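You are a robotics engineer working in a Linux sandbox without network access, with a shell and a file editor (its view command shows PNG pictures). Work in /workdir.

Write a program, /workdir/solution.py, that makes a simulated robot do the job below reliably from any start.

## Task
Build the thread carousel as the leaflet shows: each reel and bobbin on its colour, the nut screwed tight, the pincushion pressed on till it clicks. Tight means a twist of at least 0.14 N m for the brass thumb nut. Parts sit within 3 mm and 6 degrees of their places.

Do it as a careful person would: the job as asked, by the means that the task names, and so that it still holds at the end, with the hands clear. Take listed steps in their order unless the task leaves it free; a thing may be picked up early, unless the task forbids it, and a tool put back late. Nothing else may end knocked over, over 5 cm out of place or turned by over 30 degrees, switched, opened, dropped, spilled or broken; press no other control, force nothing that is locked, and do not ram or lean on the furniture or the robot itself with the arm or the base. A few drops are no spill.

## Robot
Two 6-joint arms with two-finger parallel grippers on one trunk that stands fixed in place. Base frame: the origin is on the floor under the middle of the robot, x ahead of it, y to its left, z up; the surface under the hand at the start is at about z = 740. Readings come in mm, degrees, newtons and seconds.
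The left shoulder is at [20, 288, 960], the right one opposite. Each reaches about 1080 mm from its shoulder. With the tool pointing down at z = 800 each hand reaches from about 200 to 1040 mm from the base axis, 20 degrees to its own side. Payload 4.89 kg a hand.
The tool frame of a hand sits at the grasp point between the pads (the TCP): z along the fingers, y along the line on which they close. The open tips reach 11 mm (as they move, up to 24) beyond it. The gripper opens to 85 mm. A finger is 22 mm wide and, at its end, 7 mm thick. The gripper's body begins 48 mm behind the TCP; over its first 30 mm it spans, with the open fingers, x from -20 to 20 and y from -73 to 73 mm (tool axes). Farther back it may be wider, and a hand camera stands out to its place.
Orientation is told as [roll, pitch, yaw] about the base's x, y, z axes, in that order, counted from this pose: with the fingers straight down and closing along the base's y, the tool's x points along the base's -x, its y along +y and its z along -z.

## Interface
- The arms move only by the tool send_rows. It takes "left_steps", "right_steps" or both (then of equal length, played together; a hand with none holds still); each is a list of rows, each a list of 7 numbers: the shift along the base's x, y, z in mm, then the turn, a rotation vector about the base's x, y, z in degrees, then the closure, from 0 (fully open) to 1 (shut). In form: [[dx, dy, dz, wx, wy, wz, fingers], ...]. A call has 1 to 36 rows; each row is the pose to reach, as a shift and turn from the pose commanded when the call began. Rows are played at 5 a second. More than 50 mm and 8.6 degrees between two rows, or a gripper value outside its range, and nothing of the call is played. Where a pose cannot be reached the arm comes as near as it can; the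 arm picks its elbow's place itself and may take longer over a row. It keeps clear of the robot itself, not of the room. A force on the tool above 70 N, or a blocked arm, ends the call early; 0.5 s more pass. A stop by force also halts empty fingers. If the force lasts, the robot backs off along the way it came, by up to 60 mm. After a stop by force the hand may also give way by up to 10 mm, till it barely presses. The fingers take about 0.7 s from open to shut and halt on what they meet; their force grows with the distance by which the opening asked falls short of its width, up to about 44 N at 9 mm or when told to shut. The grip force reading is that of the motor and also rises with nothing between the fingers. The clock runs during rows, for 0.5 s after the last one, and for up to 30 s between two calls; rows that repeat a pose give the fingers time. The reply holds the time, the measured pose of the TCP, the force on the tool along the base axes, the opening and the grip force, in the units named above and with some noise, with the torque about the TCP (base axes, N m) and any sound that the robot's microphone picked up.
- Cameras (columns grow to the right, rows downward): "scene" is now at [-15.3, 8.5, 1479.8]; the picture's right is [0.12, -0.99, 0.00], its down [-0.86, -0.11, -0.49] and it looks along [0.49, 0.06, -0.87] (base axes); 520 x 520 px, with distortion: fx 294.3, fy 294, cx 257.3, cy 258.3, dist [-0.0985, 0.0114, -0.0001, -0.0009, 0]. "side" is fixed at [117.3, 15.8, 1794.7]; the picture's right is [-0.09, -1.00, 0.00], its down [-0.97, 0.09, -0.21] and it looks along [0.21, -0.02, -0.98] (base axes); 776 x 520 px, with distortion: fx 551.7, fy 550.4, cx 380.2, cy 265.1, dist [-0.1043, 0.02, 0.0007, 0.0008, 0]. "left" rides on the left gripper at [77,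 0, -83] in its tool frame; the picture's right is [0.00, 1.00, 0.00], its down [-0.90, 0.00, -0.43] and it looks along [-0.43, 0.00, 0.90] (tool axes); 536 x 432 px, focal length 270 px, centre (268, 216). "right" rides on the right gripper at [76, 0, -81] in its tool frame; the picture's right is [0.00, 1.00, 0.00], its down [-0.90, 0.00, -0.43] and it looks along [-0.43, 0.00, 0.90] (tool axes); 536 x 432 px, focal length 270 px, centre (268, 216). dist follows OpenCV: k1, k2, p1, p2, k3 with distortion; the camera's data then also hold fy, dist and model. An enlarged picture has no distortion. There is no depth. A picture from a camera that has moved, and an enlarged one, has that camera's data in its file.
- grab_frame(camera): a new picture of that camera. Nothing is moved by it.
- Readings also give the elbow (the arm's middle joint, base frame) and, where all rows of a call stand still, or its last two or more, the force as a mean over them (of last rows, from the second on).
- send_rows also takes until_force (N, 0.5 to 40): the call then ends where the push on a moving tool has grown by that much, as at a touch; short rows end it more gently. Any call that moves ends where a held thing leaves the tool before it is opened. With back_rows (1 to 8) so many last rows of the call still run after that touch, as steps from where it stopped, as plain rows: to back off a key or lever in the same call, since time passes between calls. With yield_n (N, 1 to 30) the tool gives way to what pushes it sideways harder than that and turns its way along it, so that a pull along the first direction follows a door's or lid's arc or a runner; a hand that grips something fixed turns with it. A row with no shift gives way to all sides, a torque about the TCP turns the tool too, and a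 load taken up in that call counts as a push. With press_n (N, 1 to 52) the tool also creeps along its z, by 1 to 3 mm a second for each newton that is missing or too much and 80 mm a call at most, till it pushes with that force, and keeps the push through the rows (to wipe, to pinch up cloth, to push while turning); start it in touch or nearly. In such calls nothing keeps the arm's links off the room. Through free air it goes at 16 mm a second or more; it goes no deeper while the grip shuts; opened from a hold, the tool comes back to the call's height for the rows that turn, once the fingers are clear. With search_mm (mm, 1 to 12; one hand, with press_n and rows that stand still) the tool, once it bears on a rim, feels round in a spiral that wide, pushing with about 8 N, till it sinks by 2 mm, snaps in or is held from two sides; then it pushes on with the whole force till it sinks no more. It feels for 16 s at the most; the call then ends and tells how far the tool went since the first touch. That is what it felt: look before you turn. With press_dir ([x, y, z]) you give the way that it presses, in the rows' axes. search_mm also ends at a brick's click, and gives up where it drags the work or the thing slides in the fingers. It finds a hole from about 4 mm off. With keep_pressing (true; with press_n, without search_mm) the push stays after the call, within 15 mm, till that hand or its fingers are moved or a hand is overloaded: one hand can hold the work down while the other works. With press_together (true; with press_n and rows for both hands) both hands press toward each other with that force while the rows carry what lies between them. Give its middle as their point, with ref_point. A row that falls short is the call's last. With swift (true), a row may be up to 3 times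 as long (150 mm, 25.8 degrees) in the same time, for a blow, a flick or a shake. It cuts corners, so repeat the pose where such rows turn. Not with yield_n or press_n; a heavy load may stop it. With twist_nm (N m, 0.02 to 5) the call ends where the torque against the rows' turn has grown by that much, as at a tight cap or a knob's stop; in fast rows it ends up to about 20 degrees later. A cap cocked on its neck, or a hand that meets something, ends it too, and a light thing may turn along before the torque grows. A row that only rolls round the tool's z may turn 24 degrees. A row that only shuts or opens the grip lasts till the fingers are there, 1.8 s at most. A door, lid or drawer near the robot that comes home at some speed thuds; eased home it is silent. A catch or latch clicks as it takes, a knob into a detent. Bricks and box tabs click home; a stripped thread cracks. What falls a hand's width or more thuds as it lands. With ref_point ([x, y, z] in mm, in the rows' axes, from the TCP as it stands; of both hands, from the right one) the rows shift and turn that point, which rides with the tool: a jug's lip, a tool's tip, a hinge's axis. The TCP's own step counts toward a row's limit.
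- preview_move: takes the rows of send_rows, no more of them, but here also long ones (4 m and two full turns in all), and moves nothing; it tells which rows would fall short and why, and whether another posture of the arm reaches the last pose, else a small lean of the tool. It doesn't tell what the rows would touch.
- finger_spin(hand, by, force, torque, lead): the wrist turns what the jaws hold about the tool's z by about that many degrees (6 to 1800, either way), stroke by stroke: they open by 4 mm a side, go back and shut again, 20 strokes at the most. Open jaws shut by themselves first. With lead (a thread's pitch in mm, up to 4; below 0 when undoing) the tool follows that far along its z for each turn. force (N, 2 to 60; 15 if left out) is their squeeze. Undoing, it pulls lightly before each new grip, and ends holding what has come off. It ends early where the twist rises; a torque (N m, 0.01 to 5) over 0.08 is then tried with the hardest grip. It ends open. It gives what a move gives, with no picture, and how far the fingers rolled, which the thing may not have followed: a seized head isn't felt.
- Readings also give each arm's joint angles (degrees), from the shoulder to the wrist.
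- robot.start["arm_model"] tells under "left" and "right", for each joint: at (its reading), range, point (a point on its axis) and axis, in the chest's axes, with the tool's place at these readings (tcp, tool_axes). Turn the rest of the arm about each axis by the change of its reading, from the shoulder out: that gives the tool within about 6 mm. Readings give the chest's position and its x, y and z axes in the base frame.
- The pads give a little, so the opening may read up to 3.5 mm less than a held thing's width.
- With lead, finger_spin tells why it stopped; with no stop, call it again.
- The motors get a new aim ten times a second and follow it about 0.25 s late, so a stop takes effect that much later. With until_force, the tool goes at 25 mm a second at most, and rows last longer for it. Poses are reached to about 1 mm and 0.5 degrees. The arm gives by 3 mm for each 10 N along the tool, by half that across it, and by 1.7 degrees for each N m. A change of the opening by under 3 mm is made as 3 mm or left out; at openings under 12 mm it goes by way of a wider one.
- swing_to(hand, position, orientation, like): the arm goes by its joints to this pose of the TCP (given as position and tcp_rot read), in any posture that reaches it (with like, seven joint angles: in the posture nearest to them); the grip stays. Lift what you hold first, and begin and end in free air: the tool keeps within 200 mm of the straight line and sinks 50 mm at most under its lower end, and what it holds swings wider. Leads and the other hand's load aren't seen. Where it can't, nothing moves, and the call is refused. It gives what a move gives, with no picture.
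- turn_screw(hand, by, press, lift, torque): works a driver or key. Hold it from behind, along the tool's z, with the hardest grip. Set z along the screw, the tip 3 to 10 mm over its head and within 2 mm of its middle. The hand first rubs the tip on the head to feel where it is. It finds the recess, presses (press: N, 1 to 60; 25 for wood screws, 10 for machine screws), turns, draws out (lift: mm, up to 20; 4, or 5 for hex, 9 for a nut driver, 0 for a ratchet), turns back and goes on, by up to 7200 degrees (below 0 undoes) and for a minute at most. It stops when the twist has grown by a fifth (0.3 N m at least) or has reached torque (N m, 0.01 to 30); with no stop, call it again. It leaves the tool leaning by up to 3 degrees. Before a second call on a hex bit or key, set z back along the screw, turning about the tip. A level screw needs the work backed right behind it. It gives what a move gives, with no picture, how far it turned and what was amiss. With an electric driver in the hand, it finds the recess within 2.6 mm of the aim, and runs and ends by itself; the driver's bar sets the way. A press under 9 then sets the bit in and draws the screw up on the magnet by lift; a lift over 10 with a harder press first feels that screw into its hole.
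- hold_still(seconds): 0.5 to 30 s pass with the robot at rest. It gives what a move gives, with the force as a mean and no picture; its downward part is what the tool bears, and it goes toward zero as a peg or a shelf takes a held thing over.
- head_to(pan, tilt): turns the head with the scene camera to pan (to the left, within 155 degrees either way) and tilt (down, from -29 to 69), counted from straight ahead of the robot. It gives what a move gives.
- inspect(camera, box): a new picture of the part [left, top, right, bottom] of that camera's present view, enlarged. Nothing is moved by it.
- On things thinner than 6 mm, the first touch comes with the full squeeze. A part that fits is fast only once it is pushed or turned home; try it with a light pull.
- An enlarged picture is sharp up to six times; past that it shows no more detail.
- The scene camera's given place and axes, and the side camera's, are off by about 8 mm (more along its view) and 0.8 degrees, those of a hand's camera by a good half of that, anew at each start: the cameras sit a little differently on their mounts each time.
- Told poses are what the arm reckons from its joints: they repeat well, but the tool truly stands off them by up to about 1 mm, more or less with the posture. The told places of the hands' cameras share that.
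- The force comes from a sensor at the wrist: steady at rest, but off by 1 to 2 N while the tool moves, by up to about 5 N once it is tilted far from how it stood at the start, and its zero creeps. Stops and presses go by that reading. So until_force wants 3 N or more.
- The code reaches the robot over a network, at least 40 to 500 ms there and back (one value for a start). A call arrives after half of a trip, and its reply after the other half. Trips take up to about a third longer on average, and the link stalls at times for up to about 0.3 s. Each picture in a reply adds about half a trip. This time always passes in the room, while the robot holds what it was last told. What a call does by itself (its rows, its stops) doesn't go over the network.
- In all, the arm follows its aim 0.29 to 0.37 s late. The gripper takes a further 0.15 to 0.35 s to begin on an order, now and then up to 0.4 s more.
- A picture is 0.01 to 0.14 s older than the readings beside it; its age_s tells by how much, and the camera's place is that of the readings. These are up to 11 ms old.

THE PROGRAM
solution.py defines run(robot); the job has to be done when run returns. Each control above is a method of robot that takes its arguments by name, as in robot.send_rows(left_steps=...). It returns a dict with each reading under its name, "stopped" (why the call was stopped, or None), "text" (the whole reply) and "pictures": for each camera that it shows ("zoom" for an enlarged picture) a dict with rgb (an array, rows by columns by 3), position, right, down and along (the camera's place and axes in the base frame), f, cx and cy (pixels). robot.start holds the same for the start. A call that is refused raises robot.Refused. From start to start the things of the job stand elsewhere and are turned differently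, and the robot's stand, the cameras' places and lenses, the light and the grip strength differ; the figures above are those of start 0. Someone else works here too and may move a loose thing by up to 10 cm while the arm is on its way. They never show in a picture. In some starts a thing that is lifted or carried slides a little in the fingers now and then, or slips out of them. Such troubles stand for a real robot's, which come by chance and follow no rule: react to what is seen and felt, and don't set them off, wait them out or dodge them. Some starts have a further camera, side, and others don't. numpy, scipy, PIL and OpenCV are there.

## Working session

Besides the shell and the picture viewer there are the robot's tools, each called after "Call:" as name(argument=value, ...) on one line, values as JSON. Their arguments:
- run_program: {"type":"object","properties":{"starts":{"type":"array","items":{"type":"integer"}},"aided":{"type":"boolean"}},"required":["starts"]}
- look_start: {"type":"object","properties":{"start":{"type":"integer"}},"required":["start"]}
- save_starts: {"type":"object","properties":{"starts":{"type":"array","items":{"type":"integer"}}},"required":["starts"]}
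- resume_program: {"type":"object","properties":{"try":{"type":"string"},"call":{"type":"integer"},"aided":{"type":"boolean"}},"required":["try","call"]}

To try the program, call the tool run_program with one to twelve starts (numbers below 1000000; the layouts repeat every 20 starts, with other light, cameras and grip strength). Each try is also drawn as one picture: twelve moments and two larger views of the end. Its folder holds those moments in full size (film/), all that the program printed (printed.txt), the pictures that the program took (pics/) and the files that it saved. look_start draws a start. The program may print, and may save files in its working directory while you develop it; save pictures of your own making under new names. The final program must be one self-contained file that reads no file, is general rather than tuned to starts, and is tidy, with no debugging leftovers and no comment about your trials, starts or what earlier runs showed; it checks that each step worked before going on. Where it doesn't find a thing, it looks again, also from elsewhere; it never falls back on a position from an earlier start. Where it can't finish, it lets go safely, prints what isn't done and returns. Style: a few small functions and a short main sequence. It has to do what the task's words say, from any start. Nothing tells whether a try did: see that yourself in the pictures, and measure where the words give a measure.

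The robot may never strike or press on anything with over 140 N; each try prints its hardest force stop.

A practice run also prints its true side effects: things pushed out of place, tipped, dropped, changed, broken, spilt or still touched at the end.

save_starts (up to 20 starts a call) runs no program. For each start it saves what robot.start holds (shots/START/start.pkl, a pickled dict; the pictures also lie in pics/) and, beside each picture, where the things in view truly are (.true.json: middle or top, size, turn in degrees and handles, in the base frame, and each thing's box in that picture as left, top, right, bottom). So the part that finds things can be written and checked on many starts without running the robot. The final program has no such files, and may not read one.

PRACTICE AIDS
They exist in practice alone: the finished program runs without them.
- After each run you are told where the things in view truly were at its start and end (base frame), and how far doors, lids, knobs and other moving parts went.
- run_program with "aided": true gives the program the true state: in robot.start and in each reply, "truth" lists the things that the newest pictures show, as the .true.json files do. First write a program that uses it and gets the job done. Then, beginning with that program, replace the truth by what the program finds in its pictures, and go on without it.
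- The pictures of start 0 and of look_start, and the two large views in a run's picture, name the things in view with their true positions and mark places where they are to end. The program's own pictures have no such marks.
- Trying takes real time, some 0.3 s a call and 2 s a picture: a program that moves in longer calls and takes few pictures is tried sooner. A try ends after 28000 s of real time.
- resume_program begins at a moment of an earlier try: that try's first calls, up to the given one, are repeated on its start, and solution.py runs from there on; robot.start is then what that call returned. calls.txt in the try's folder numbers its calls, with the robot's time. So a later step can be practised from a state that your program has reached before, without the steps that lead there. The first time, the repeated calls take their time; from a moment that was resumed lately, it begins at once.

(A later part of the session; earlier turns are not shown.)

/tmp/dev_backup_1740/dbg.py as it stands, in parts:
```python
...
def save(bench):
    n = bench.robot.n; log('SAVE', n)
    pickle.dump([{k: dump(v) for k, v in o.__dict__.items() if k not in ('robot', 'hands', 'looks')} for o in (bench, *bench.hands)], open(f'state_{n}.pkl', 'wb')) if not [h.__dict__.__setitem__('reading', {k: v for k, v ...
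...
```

View /tmp/mishap.png

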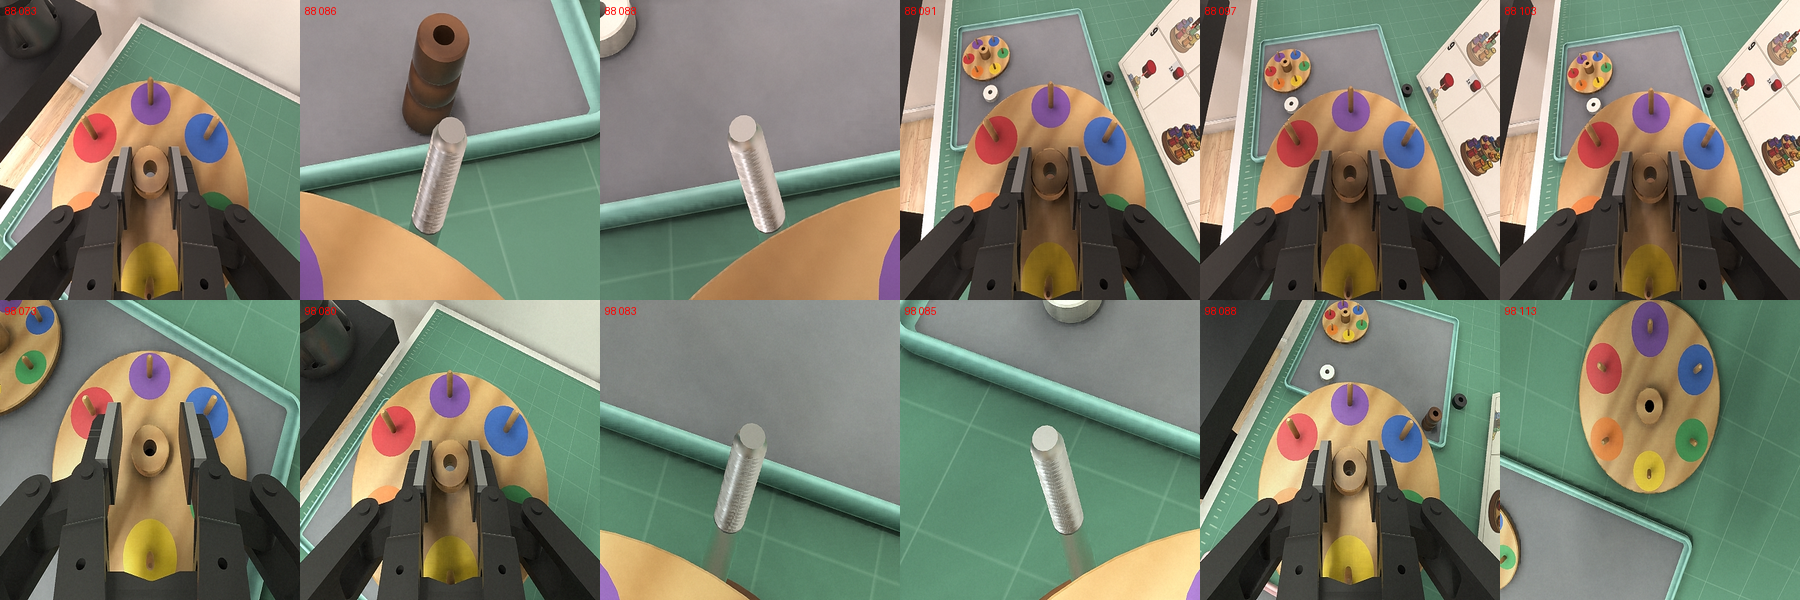

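Call:
run_program(starts=[100,101,102,103,104,105,106,107])

```text
start 100: the program ran to its end; ended at 1398 s after 638 calls; force stops 0; side effects: none; picture: runs/032_start100/film.png
truly, at the start (base frame, mm): carousel foot middle [396.0, 100.0, 826.0], turned -10.0 degrees; white bearing ring middle [264.0, 225.0, 750.0], turned 79.0 degrees; large turntable middle [451.0, 377.0, 763.0], turned -90.0 degrees; long brown spacer middle [432.0, 215.0, 765.0], turned 116.0 degrees; white bearing ring middle [384.0, 232.0, 750.0], turned -40.0 degrees; small turntable middle [295.0, 377.0, 758.0], turned -90.0 degrees; black collar middle [573.0, 280.0, 746.0], turned -118.0 degrees; red cotton reel middle [570.0, -150.0, 759.0], turned 39.0 degrees; red plastic bobbin middle [312.0, -165.0, 751.0], turned -10.0 degrees; orange cotton reel middle [409.0, -99.0, 764.0], turned -2.0 degrees; orange plastic bobbin middle [306.0, -345.0, 746.0], turned 6.0 degrees; yellow cotton reel middle [486.0, -219.0, 764.0], turned -90.0 degrees; yellow plastic bobbin middle [256.0, -80.0, 751.0], turned -11.0 degrees; green cotton reel middle [422.0, -153.0, 764.0], turned -90.0 degrees; green plastic bobbin middle [249.0, -257.0, 751.0], turned 56.0 degrees; blue cotton reel middle [486.0, -153.0, 764.0], turned -90.0 degrees
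truly, at the end (base frame, mm): carousel foot middle [396.0, 100.0, 826.0], turned -12.0 degrees; white bearing ring middle [396.0, 99.0, 841.0], turned 77.0 degrees; large turntable middle [395.0, 100.0, 786.0], turned -91.0 degrees; long brown spacer middle [396.0, 99.0, 816.0], turned 111.0 degrees; white bearing ring middle [396.0, 100.0, 763.0], turned -42.0 degrees; small turntable middle [396.0, 99.0, 859.0], turned -91.0 degrees; black collar middle [396.0, 99.0, 878.0], turned -120.0 degrees; red cotton reel middle [344.0, 101.0, 795.0], turned 77.0 degrees; red plastic bobbin middle [358.0, 99.0, 860.0], turned 25.0 degrees; orange cotton reel middle [369.0, 55.0, 795.0], turned -24.0 degrees; orange plastic bobbin middle [376.0, 65.0, 860.0], turned -6.0 degrees; yellow cotton reel middle [421.0, 55.0, 795.0], turned -42.0 degrees; yellow plastic bobbin middle [415.0, 64.0, 860.0], turned -23.0 degrees; green cotton reel middle [448.0, 99.0, 795.0], turned -33.0 degrees; green plastic bobbin middle [435.0, 98.0, 860.0], turned 43.0 degrees; blue cotton reel middle [422.0, 144.0, 795.0], turned -32.0 degrees
the red bobbin: it is no longer where it was
The nut holds a twist of 0.20 N m.
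The carousel is built.

start 101: the program ran to its end; ended at 1427 s after 630 calls; force stops 0; side effects: none; picture: runs/032_start101/film.png
truly, at the start (base frame, mm): carousel foot middle [402.0, 58.0, 826.0], turned -93.0 degrees; white bearing ring middle [324.0, 241.0, 750.0], turned -177.0 degrees; large turntable middle [470.0, 382.0, 763.0], turned -90.0 degrees; long brown spacer middle [529.0, 222.0, 765.0], turned 52.0 degrees; white bearing ring middle [365.0, 300.0, 750.0], turned -111.0 degrees; small turntable middle [324.0, 411.0, 758.0], turned -174.0 degrees; black collar middle [439.0, 252.0, 751.0], turned -90.0 degrees; red cotton reel middle [564.0, -104.0, 759.0], turned 114.0 degrees; red plastic bobbin middle [297.0, -224.0, 751.0], turned 174.0 degrees; orange cotton reel middle [422.0, -87.0, 764.0], turned -90.0 degrees; orange plastic bobbin middle [334.0, -134.0, 751.0], turned -75.0 degrees; yellow cotton reel middle [495.0, -212.0, 764.0], turned 50.0 degrees; yellow plastic bobbin middle [292.0, -262.0, 751.0], turned -4.0 degrees; green cotton reel middle [422.0, -153.0, 764.0], turned -90.0 degrees; green plastic bobbin middle [245.0, -75.0, 751.0], turned 61.0 degrees; blue cotton reel middle [486.0, -153.0, 764.0], turned -90.0 degrees
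truly, at the end (base frame, mm): carousel foot middle [402.0, 59.0, 826.0], turned -99.0 degrees; white bearing ring middle [403.0, 59.0, 763.0], turned 176.0 degrees; large turntable middle [402.0, 59.0, 786.0], turned -97.0 degrees; long brown spacer middle [402.0, 59.0, 816.0], turned 43.0 degrees; white bearing ring middle [402.0, 60.0, 841.0], turned -116.0 degrees; small turntable middle [402.0, 59.0, 859.0], turned -178.0 degrees; black collar middle [402.0, 59.0, 878.0], turned -97.0 degrees; red cotton reel middle [351.0, 66.0, 795.0], turned 148.0 degrees; red plastic bobbin middle [401.0, 99.0, 860.0], turned -168.0 degrees; orange cotton reel middle [370.0, 18.0, 795.0], turned -36.0 degrees; orange plastic bobbin middle [367.0, 78.0, 860.0], turned -127.0 degrees; yellow cotton reel middle [422.0, 12.0, 795.0], turned 104.0 degrees; yellow plastic bobbin middle [369.0, 39.0, 860.0], turned 34.0 degrees; green cotton reel middle [454.0, 53.0, 795.0], turned 153.0 degrees; green plastic bobbin middle [403.0, 20.0, 860.0], turned 27.0 degrees; blue cotton reel middle [433.0, 102.0, 795.0], turned -56.0 degrees
The nut holds a twist of 0.23 N m.
The carousel is built.

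start 102: the program ran to its end; ended at 1321 s after 627 calls; force stops 0; side effects: none; picture: runs/032_start102/film.png
truly, at the start (base frame, mm): carousel foot middle [407.0, 31.0, 826.0], turned 57.0 degrees; white bearing ring middle [244.0, 215.0, 750.0], turned 14.0 degrees; large turntable middle [451.0, 327.0, 763.0], turned -90.0 degrees; long brown spacer middle [530.0, 219.0, 765.0], turned 5.0 degrees; white bearing ring middle [351.0, 222.0, 750.0], turned -93.0 degrees; small turntable middle [295.0, 327.0, 758.0], turned -90.0 degrees; black collar middle [362.0, 166.0, 751.0], turned -53.0 degrees; red cotton reel middle [561.0, -193.0, 759.0], turned -20.0 degrees; red plastic bobbin middle [267.0, -272.0, 751.0], turned 14.0 degrees; orange cotton reel middle [355.0, -287.0, 764.0], turned 96.0 degrees; orange plastic bobbin middle [309.0, -379.0, 746.0], turned -111.0 degrees; yellow cotton reel middle [479.0, -334.0, 764.0], turned -108.0 degrees; yellow plastic bobbin middle [327.0, -212.0, 751.0], turned 160.0 degrees; green cotton reel middle [445.0, -184.0, 764.0], turned 85.0 degrees; green plastic bobbin middle [376.0, -147.0, 751.0], turned -93.0 degrees; blue cotton reel middle [573.0, -282.0, 759.0], turned 83.0 degrees
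truly, at the end (base frame, mm): carousel foot middle [408.0, 32.0, 826.0], turned 56.0 degrees; white bearing ring middle [408.0, 32.0, 841.0], turned 14.0 degrees; large turntable middle [407.0, 32.0, 786.0], turned -89.0 degrees; long brown spacer middle [408.0, 33.0, 816.0], turned -2.0 degrees; white bearing ring middle [407.0, 32.0, 763.0], turned -93.0 degrees; small turntable middle [408.0, 32.0, 859.0], turned -90.0 degrees; black collar middle [407.0, 32.0, 878.0], turned -54.0 degrees; red cotton reel middle [356.0, 32.0, 795.0], turned 20.0 degrees; red plastic bobbin middle [369.0, 32.0, 860.0], turned 14.0 degrees; orange cotton reel middle [382.0, -13.0, 795.0], turned 147.0 degrees; orange plastic bobbin middle [388.0, -2.0, 860.0], turned -121.0 degrees; yellow cotton reel middle [434.0, -12.0, 795.0], turned -48.0 degrees; yellow plastic bobbin middle [427.0, -2.0, 860.0], turned -130.0 degrees; green cotton reel middle [460.0, 34.0, 795.0], turned -25.0 degrees; green plastic bobbin middle [446.0, 32.0, 860.0], turned -33.0 degrees; blue cotton reel middle [433.0, 78.0, 795.0], turned 132.0 degrees
the blue bobbin: the hand touched something on its way down
The nut holds a twist of 0.24 N m.
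The carousel is built.

start 103: the program ran to its end; ended at 1221 s after 621 calls; force stops 0; side effects: none; picture: runs/032_start103/film.png
truly, at the start (base frame, mm): carousel foot middle [457.0, 138.0, 826.0], turned -25.0 degrees; white bearing ring middle [362.0, 277.0, 750.0], turned -38.0 degrees; large turntable middle [501.0, 427.0, 763.0], turned -90.0 degrees; long brown spacer middle [543.0, 297.0, 765.0], turned -90.0 degrees; white bearing ring middle [612.0, 261.0, 745.0], turned 105.0 degrees; small turntable middle [347.0, 447.0, 758.0], turned 167.0 degrees; black collar middle [499.0, 300.0, 751.0], turned -34.0 degrees; red cotton reel middle [540.0, -55.0, 764.0], turned -54.0 degrees; red plastic bobbin middle [312.0, -294.0, 746.0], turned 126.0 degrees; orange cotton reel middle [468.0, -73.0, 764.0], turned -95.0 degrees; orange plastic bobbin middle [301.0, -107.0, 751.0], turned 39.0 degrees; yellow cotton reel middle [536.0, -169.0, 764.0], turned -90.0 degrees; yellow plastic bobbin middle [300.0, -197.0, 751.0], turned 118.0 degrees; green cotton reel middle [413.0, -177.0, 764.0], turned -103.0 degrees; green plastic bobbin middle [423.0, -81.0, 751.0], turned 97.0 degrees; blue cotton reel middle [551.0, -115.0, 764.0], turned 104.0 degrees
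truly, at the end (base frame, mm): carousel foot middle [456.0, 139.0, 826.0], turned -28.0 degrees; white bearing ring middle [457.0, 138.0, 763.0], turned -41.0 degrees; large turntable middle [456.0, 139.0, 786.0], turned -93.0 degrees; long brown spacer middle [456.0, 139.0, 816.0], turned -93.0 degrees; white bearing ring middle [456.0, 139.0, 841.0], turned 102.0 degrees; small turntable middle [456.0, 139.0, 859.0], turned 163.0 degrees; black collar middle [457.0, 139.0, 878.0], turned -36.0 degrees; red cotton reel middle [405.0, 141.0, 795.0], turned -75.0 degrees; red plastic bobbin middle [468.0, 177.0, 860.0], turned 154.0 degrees; orange cotton reel middle [428.0, 94.0, 795.0], turned -130.0 degrees; orange plastic bobbin middle [430.0, 166.0, 860.0], turned 27.0 degrees; yellow cotton reel middle [481.0, 92.0, 795.0], turned -53.0 degrees; yellow plastic bobbin middle [419.0, 130.0, 860.0], turned 145.0 degrees; green cotton reel middle [509.0, 137.0, 795.0], turned -56.0 degrees; green plastic bobbin middle [445.0, 102.0, 860.0], turned 144.0 degrees; blue cotton reel middle [484.0, 183.0, 795.0], turned 170.0 degrees
The nut holds a twist of 0.23 N m.
The carousel is built.

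start 104: the program ran to its end; ended at 1224 s after 624 calls; force stops 0; side effects: none; picture: runs/032_start104/film.png
truly, at the start (base frame, mm): carousel foot middle [468.0, 127.0, 826.0], turned -6.0 degrees; white bearing ring middle [327.0, 297.0, 750.0], turned -90.0 degrees; large turntable middle [501.0, 427.0, 763.0], turned -90.0 degrees; long brown spacer middle [573.0, 291.0, 765.0], turned 129.0 degrees; white bearing ring middle [391.0, 275.0, 750.0], turned -160.0 degrees; small turntable middle [345.0, 427.0, 758.0], turned -90.0 degrees; black collar middle [452.0, 289.0, 751.0], turned -145.0 degrees; red cotton reel middle [596.0, -53.0, 759.0], turned -80.0 degrees; red plastic bobbin middle [327.0, -83.0, 751.0], turned -47.0 degrees; orange cotton reel middle [478.0, -24.0, 764.0], turned 46.0 degrees; orange plastic bobbin middle [441.0, -297.0, 746.0], turned -99.0 degrees; yellow cotton reel middle [536.0, -169.0, 764.0], turned -90.0 degrees; yellow plastic bobbin middle [335.0, -37.0, 751.0], turned -90.0 degrees; green cotton reel middle [445.0, -94.0, 764.0], turned 42.0 degrees; green plastic bobbin middle [297.0, -174.0, 751.0], turned 108.0 degrees; blue cotton reel middle [536.0, -103.0, 764.0], turned -90.0 degrees
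truly, at the end (base frame, mm): carousel foot middle [469.0, 127.0, 826.0], turned -7.0 degrees; white bearing ring middle [469.0, 127.0, 841.0], turned -91.0 degrees; large turntable middle [469.0, 127.0, 786.0], turned -91.0 degrees; long brown spacer middle [469.0, 126.0, 816.0], turned 130.0 degrees; white bearing ring middle [469.0, 127.0, 763.0], turned -161.0 degrees; small turntable middle [469.0, 127.0, 859.0], turned -90.0 degrees; black collar middle [469.0, 127.0, 878.0], turned -145.0 degrees; red cotton reel middle [417.0, 128.0, 795.0], turned -40.0 degrees; red plastic bobbin middle [431.0, 127.0, 860.0], turned -47.0 degrees; orange cotton reel middle [442.0, 83.0, 795.0], turned 106.0 degrees; orange plastic bobbin middle [450.0, 94.0, 860.0], turned -30.0 degrees; yellow cotton reel middle [494.0, 81.0, 795.0], turned -31.0 degrees; yellow plastic bobbin middle [488.0, 93.0, 860.0], turned -31.0 degrees; green cotton reel middle [521.0, 126.0, 795.0], turned -69.0 degrees; green plastic bobbin middle [509.0, 127.0, 860.0], turned 147.0 degrees; blue cotton reel middle [496.0, 172.0, 795.0], turned -51.0 degrees
The nut holds a twist of 0.23 N m.
The carousel is built.

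start 105: the program ran to its end; ended at 1364 s after 641 calls; force stops 0; side effects: none; picture: runs/032_start105/film.png
truly, at the start (base frame, mm): carousel foot middle [667.0, 131.0, 826.0], turned -94.0 degrees; white bearing ring middle [551.0, 325.0, 750.0], turned 96.0 degrees; large turntable middle [701.0, 427.0, 763.0], turned -90.0 degrees; long brown spacer middle [775.0, 287.0, 765.0], turned 86.0 degrees; white bearing ring middle [626.0, 303.0, 750.0], turned -116.0 degrees; small turntable middle [556.0, 420.0, 758.0], turned -173.0 degrees; black collar middle [825.0, 365.0, 746.0], turned 41.0 degrees; red cotton reel middle [735.0, -118.0, 764.0], turned 30.0 degrees; red plastic bobbin middle [565.0, -235.0, 751.0], turned -107.0 degrees; orange cotton reel middle [589.0, -41.0, 764.0], turned -100.0 degrees; orange plastic bobbin middle [544.0, -169.0, 751.0], turned 20.0 degrees; yellow cotton reel middle [736.0, -169.0, 764.0], turned -90.0 degrees; yellow plastic bobbin middle [605.0, -90.0, 751.0], turned 171.0 degrees; green cotton reel middle [731.0, -33.0, 764.0], turned -93.0 degrees; green plastic bobbin middle [545.0, -96.0, 751.0], turned 62.0 degrees; blue cotton reel middle [829.0, -170.0, 759.0], turned -71.0 degrees
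truly, at the end (base frame, mm): carousel foot middle [667.0, 130.0, 826.0], turned -96.0 degrees; white bearing ring middle [667.0, 130.0, 763.0], turned 85.0 degrees; large turntable middle [667.0, 130.0, 786.0], turned -91.0 degrees; long brown spacer middle [668.0, 130.0, 816.0], turned 89.0 degrees; white bearing ring middle [667.0, 130.0, 841.0], turned -120.0 degrees; small turntable middle [667.0, 130.0, 859.0], turned -173.0 degrees; black collar middle [667.0, 130.0, 878.0], turned 40.0 degrees; red cotton reel middle [616.0, 131.0, 795.0], turned 29.0 degrees; red plastic bobbin middle [661.0, 168.0, 860.0], turned -107.0 degrees; orange cotton reel middle [641.0, 86.0, 795.0], turned -41.0 degrees; orange plastic bobbin middle [631.0, 145.0, 860.0], turned 80.0 degrees; yellow cotton reel middle [693.0, 85.0, 795.0], turned -45.0 degrees; yellow plastic bobbin middle [636.0, 107.0, 860.0], turned -129.0 degrees; green cotton reel middle [720.0, 129.0, 795.0], turned -35.0 degrees; green plastic bobbin middle [671.0, 92.0, 860.0], turned 121.0 degrees; blue cotton reel middle [694.0, 175.0, 795.0], turned -32.0 degrees
the yellow reel: it is no longer where it was
The nut holds a twist of 0.20 N m.
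The carousel is built.

start 106: the program ran to its end; ended at 1258 s after 620 calls; force stops 0; side effects: none; picture: runs/032_start106/film.png
truly, at the start (base frame, mm): carousel foot middle [666.0, 139.0, 826.0], turned 7.0 degrees; white bearing ring middle [527.0, 297.0, 750.0], turned -90.0 degrees; large turntable middle [701.0, 427.0, 763.0], turned -90.0 degrees; long brown spacer middle [833.0, 268.0, 760.0], turned -92.0 degrees; white bearing ring middle [599.0, 297.0, 750.0], turned -90.0 degrees; small turntable middle [545.0, 427.0, 758.0], turned -90.0 degrees; black collar middle [846.0, 362.0, 746.0], turned -2.0 degrees; red cotton reel middle [736.0, -37.0, 764.0], turned -90.0 degrees; red plastic bobbin middle [500.0, -299.0, 746.0], turned 30.0 degrees; orange cotton reel middle [566.0, -73.0, 764.0], turned 78.0 degrees; orange plastic bobbin middle [751.0, -245.0, 751.0], turned 69.0 degrees; yellow cotton reel middle [697.0, -237.0, 764.0], turned 167.0 degrees; yellow plastic bobbin middle [498.0, -225.0, 751.0], turned 152.0 degrees; green cotton reel middle [500.0, -140.0, 764.0], turned 105.0 degrees; green plastic bobbin middle [624.0, -103.0, 751.0], turned 136.0 degrees; blue cotton reel middle [725.0, -110.0, 764.0], turned 158.0 degrees
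truly, at the end (base frame, mm): carousel foot middle [666.0, 139.0, 826.0], turned 6.0 degrees; white bearing ring middle [667.0, 139.0, 841.0], turned -90.0 degrees; large turntable middle [666.0, 139.0, 786.0], turned -130.0 degrees; long brown spacer middle [667.0, 139.0, 816.0], turned -90.0 degrees; white bearing ring middle [666.0, 139.0, 763.0], turned -91.0 degrees; small turntable middle [666.0, 139.0, 859.0], turned -89.0 degrees; black collar middle [666.0, 139.0, 878.0], turned -3.0 degrees; red cotton reel middle [627.0, 172.0, 795.0], turned -90.0 degrees; red plastic bobbin middle [628.0, 138.0, 860.0], turned 31.0 degrees; orange cotton reel middle [617.0, 121.0, 795.0], turned 137.0 degrees; orange plastic bobbin middle [648.0, 105.0, 860.0], turned 70.0 degrees; yellow cotton reel middle [656.0, 88.0, 795.0], turned -133.0 degrees; yellow plastic bobbin middle [687.0, 105.0, 860.0], turned 141.0 degrees; green cotton reel middle [705.0, 104.0, 795.0], turned 154.0 degrees; green plastic bobbin middle [706.0, 140.0, 860.0], turned -175.0 degrees; blue cotton reel middle [715.0, 157.0, 795.0], turned 118.0 degrees
The nut holds a twist of 0.22 N m.
The carousel is built.

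start 107: the program ran to its end; ended at 1432 s after 638 calls; force stops 0; side effects: none; picture: runs/032_start107/film.png
truly, at the start (base frame, mm): carousel foot middle [518.0, 139.0, 826.0], turned -88.0 degrees; white bearing ring middle [366.0, 347.0, 750.0], turned -47.0 degrees; large turntable middle [546.0, 429.0, 763.0], turned -93.0 degrees; long brown spacer middle [616.0, 275.0, 765.0], turned 25.0 degrees; white bearing ring middle [683.0, 417.0, 745.0], turned -26.0 degrees; small turntable middle [390.0, 435.0, 758.0], turned -93.0 degrees; black collar middle [447.0, 320.0, 751.0], turned -49.0 degrees; red cotton reel middle [657.0, -70.0, 759.0], turned 98.0 degrees; red plastic bobbin middle [467.0, -23.0, 751.0], turned -14.0 degrees; orange cotton reel middle [522.0, -37.0, 764.0], turned -90.0 degrees; orange plastic bobbin middle [425.0, -32.0, 751.0], turned 74.0 degrees; yellow cotton reel middle [575.0, -194.0, 764.0], turned -139.0 degrees; yellow plastic bobbin middle [373.0, -198.0, 751.0], turned -93.0 degrees; green cotton reel middle [526.0, -121.0, 764.0], turned 73.0 degrees; green plastic bobbin middle [455.0, -70.0, 751.0], turned 103.0 degrees; blue cotton reel middle [587.0, -68.0, 764.0], turned 0.0 degrees
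truly, at the end (base frame, mm): carousel foot middle [518.0, 140.0, 826.0], turned -90.0 degrees; white bearing ring middle [519.0, 139.0, 841.0], turned -47.0 degrees; large turntable middle [518.0, 140.0, 786.0], turned -101.0 degrees; long brown spacer middle [519.0, 140.0, 816.0], turned 29.0 degrees; white bearing ring middle [519.0, 140.0, 763.0], turned -27.0 degrees; small turntable middle [518.0, 140.0, 859.0], turned -93.0 degrees; black collar middle [518.0, 139.0, 878.0], turned -46.0 degrees; red cotton reel middle [468.0, 150.0, 795.0], turned 127.0 degrees; red plastic bobbin middle [480.0, 142.0, 860.0], turned -34.0 degrees; orange cotton reel middle [484.0, 101.0, 795.0], turned -31.0 degrees; orange plastic bobbin middle [497.0, 107.0, 860.0], turned 94.0 degrees; yellow cotton reel middle [535.0, 91.0, 795.0], turned -80.0 degrees; yellow plastic bobbin middle [536.0, 105.0, 860.0], turned -35.0 degrees; green cotton reel middle [569.0, 130.0, 795.0], turned -39.0 degrees; green plastic bobbin middle [557.0, 137.0, 860.0], turned 162.0 degrees; blue cotton reel middle [553.0, 179.0, 795.0], turned 48.0 degrees
the large turntable: it has slipped out of the fingers
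The nut holds a twist of 0.22 N m.
The carousel is built.
```

```bash
cd /workdir && md5sum solution.py dev/final_c.txt runs/032_start107/solution.py && python3 - <<'E'
from PIL import Image, ImageDraw
import glob
W=Image.new('RGB',(4*400,4*330))
for i,s in enumerate(range(100,108)):
    f=sorted(glob.glob(f'runs/032_start{s}/film/11_*.png'))[0]
    im=Image.open(f).convert('RGB').crop((160,70,480,334)).resize((400,330),Image.LANCZOS)
    ImageDraw.Draw(im).text((5,5),str(s),fill=(255,0,0))
    W.paste(im,((i%4)*400,(i//4)*330))
    f=sorted(glob.glob(f'runs/032_start{s}/pics/*.png'))[-1]
    im=Image.open(f).convert('RGB').resize((400,330),Image.LANCZOS)
    ImageDraw.Draw(im).text((5,5),str(s),fill=(255,0,0))
    W.paste(im,((i%4)*400,(2+i//4)*330))
W.save('/tmp/end_scene2.png')
E
grep -n -i "dbg\|open(\|pickle\|truth\|start [0-9]\|trial\|earlier" solution.py; sed -n 1,20p solution.py; ls runs/032_start107/pics | grep png | sed -n 12,40p | tr '\n' ' '
```

```text
7ee3e21b6d96031373cdb056ea97acdf  solution.py
7ee3e21b6d96031373cdb056ea97acdf  dev/final_c.txt
7ee3e21b6d96031373cdb056ea97acdf  runs/032_start107/solution.py
"""Builds the thread carousel in the leaflet's order, guided by the hand cameras and the wrist force.

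Lengths are in mm, angles in degrees. A pose is (TCP position, yaw, tilt); a positive tilt raises
the camera's side of the hand. A part's place is the middle of its top face.
"""
from collections import namedtuple
from dataclasses import dataclass, replace

import cv2
import numpy as np
from scipy.ndimage import gaussian_filter1d, label, maximum_filter
from scipy.optimize import least_squares, linear_sum_assignment
from scipy.spatial.transform import Rotation

UP = np.array([0., 0., 1.])
TABLE = 740.        # height of the mat
TRAY_FLOOR = 5.     # height of a tray's floor over the mat
RIM = TABLE + 13    # height of a tray's rim
TIP = TABLE + 173   # height of the spindle's tip
TRAVEL = TIP + 67   # TCP height at which anything held clears the spindle
027_left.png 030_left.png 032_zoom.png 039_zoom.png 047_zoom.png 050_zoom.png 052_zoom.png 056_zoom.png 068_zoom.png 071_zoom.png 076_zoom.png 088_left.png 090_left.png 093_left.png 095_left.png 098_left.png 100_zoom.png 105_zoom.png 112_zoom.png 115_zoom.png 117_zoom.png 120_zoom.png 131_zoom.png 135_zoom.png 139_zoom.png 146_zoom.png 148_zoom.png 152_zoom.png 154_zoom.png 
```

View /tmp/end_scene2.png

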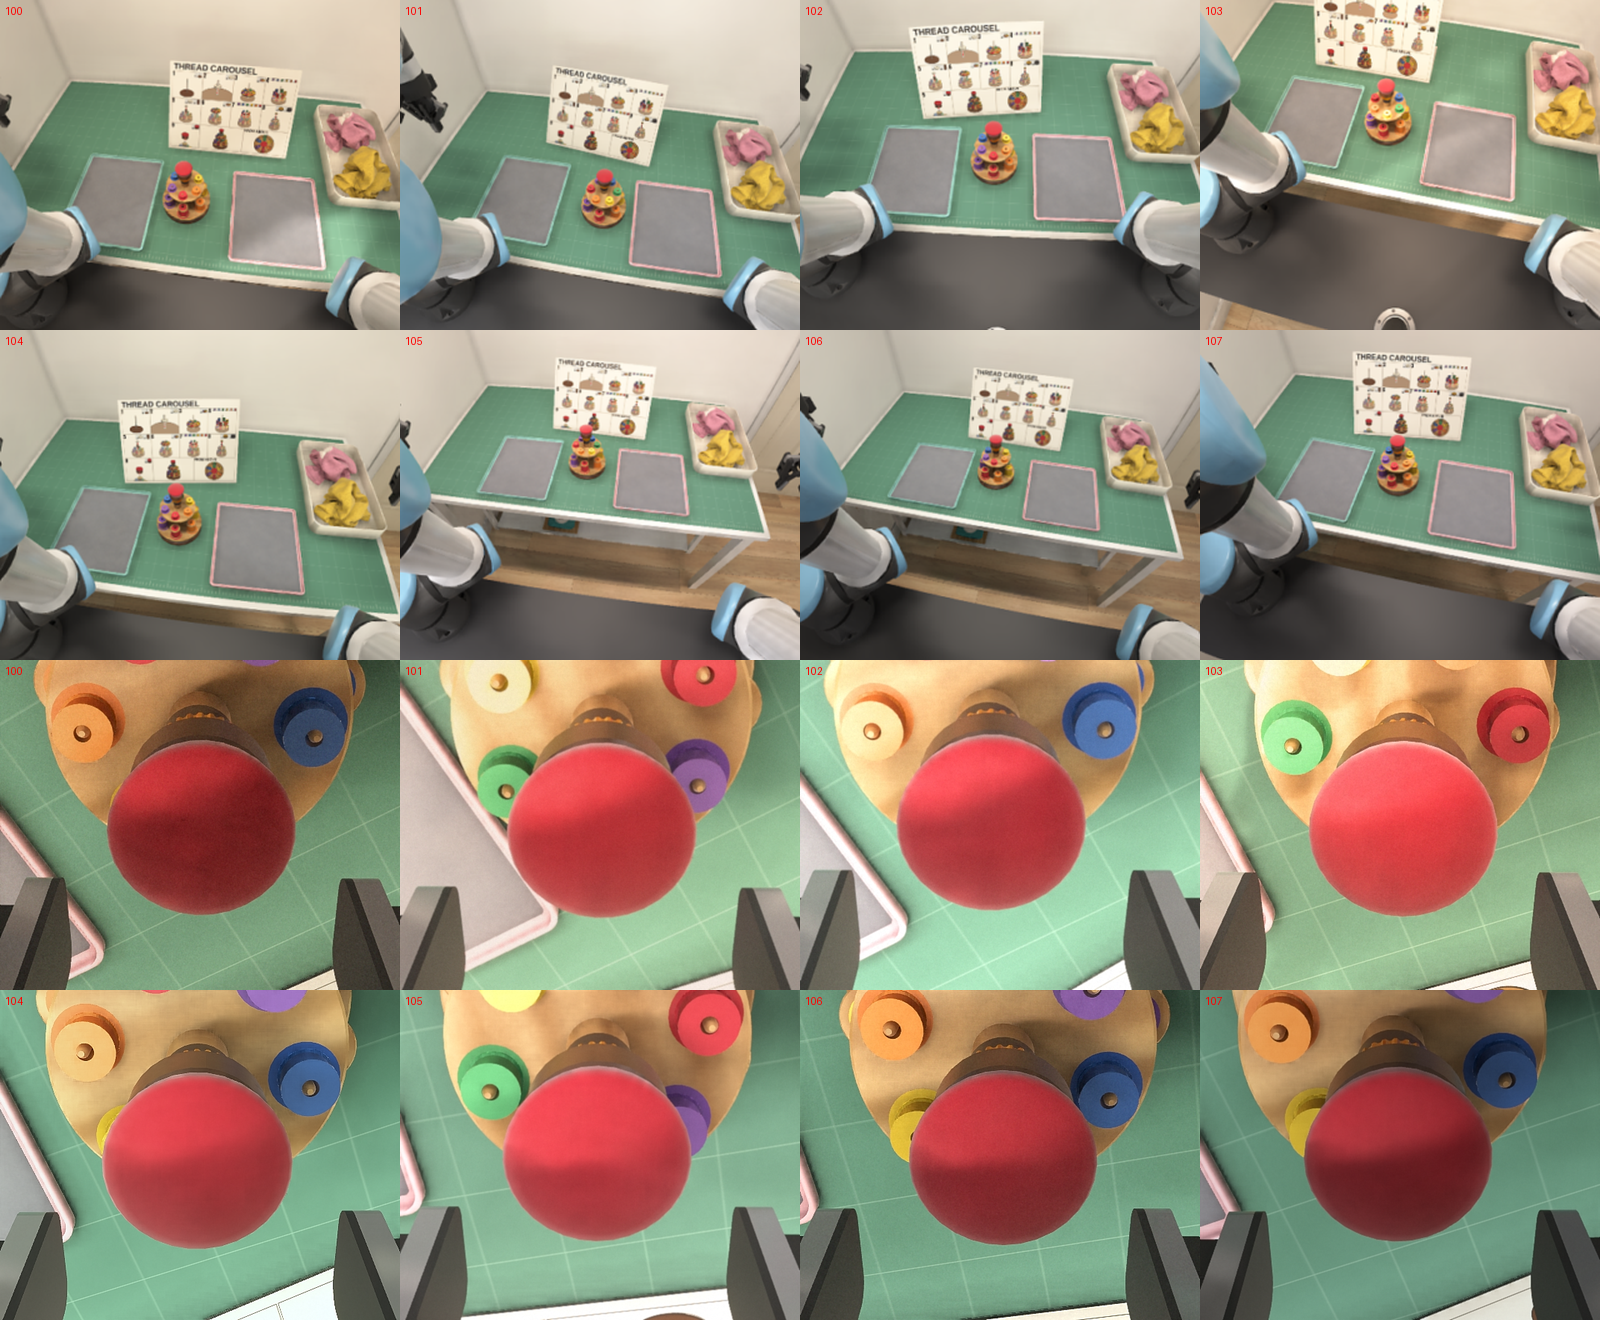

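View /workdir/runs/032_start107/film.png

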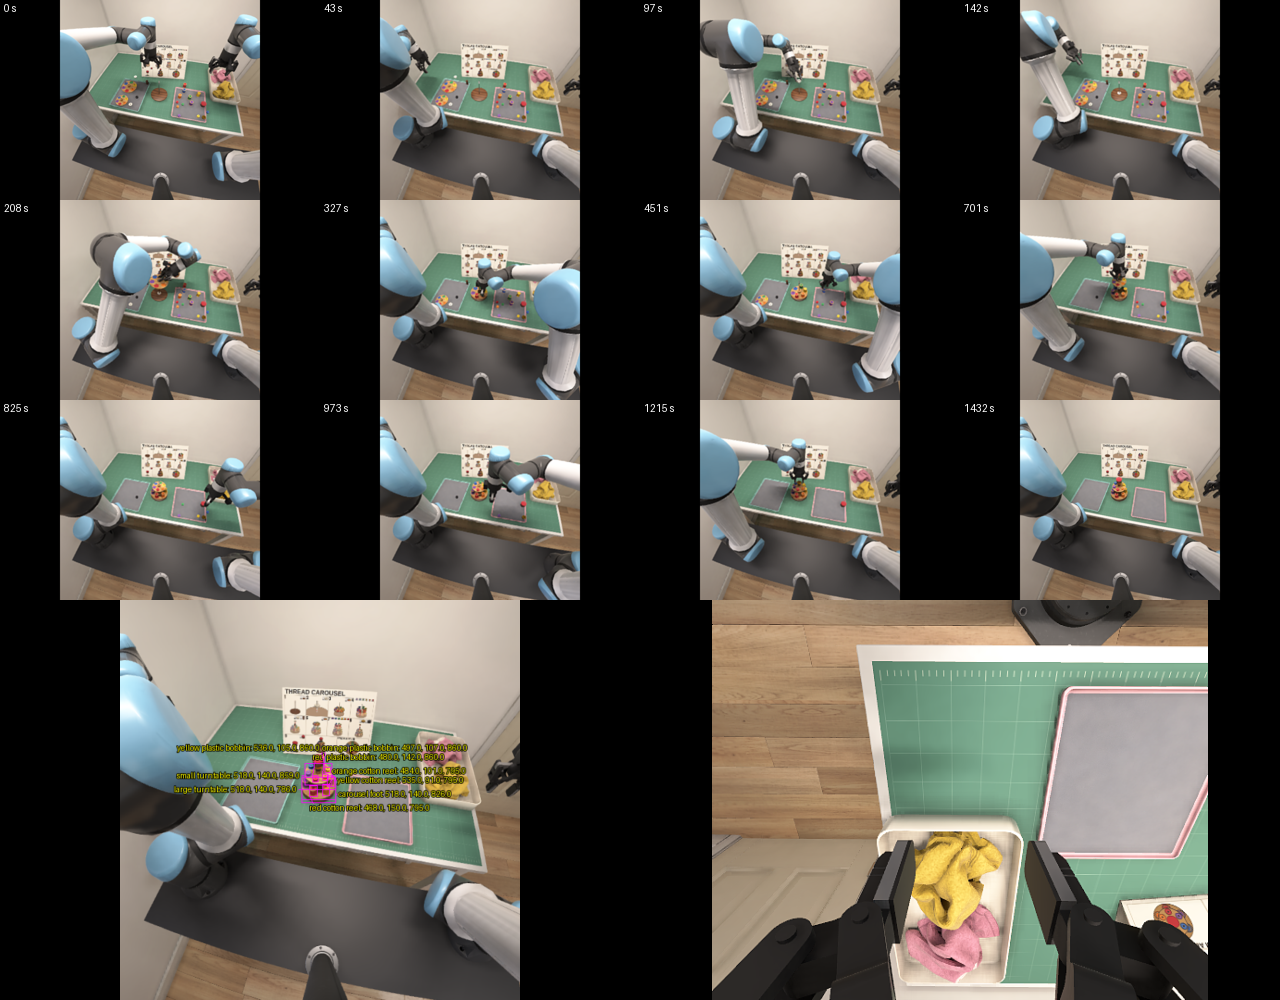

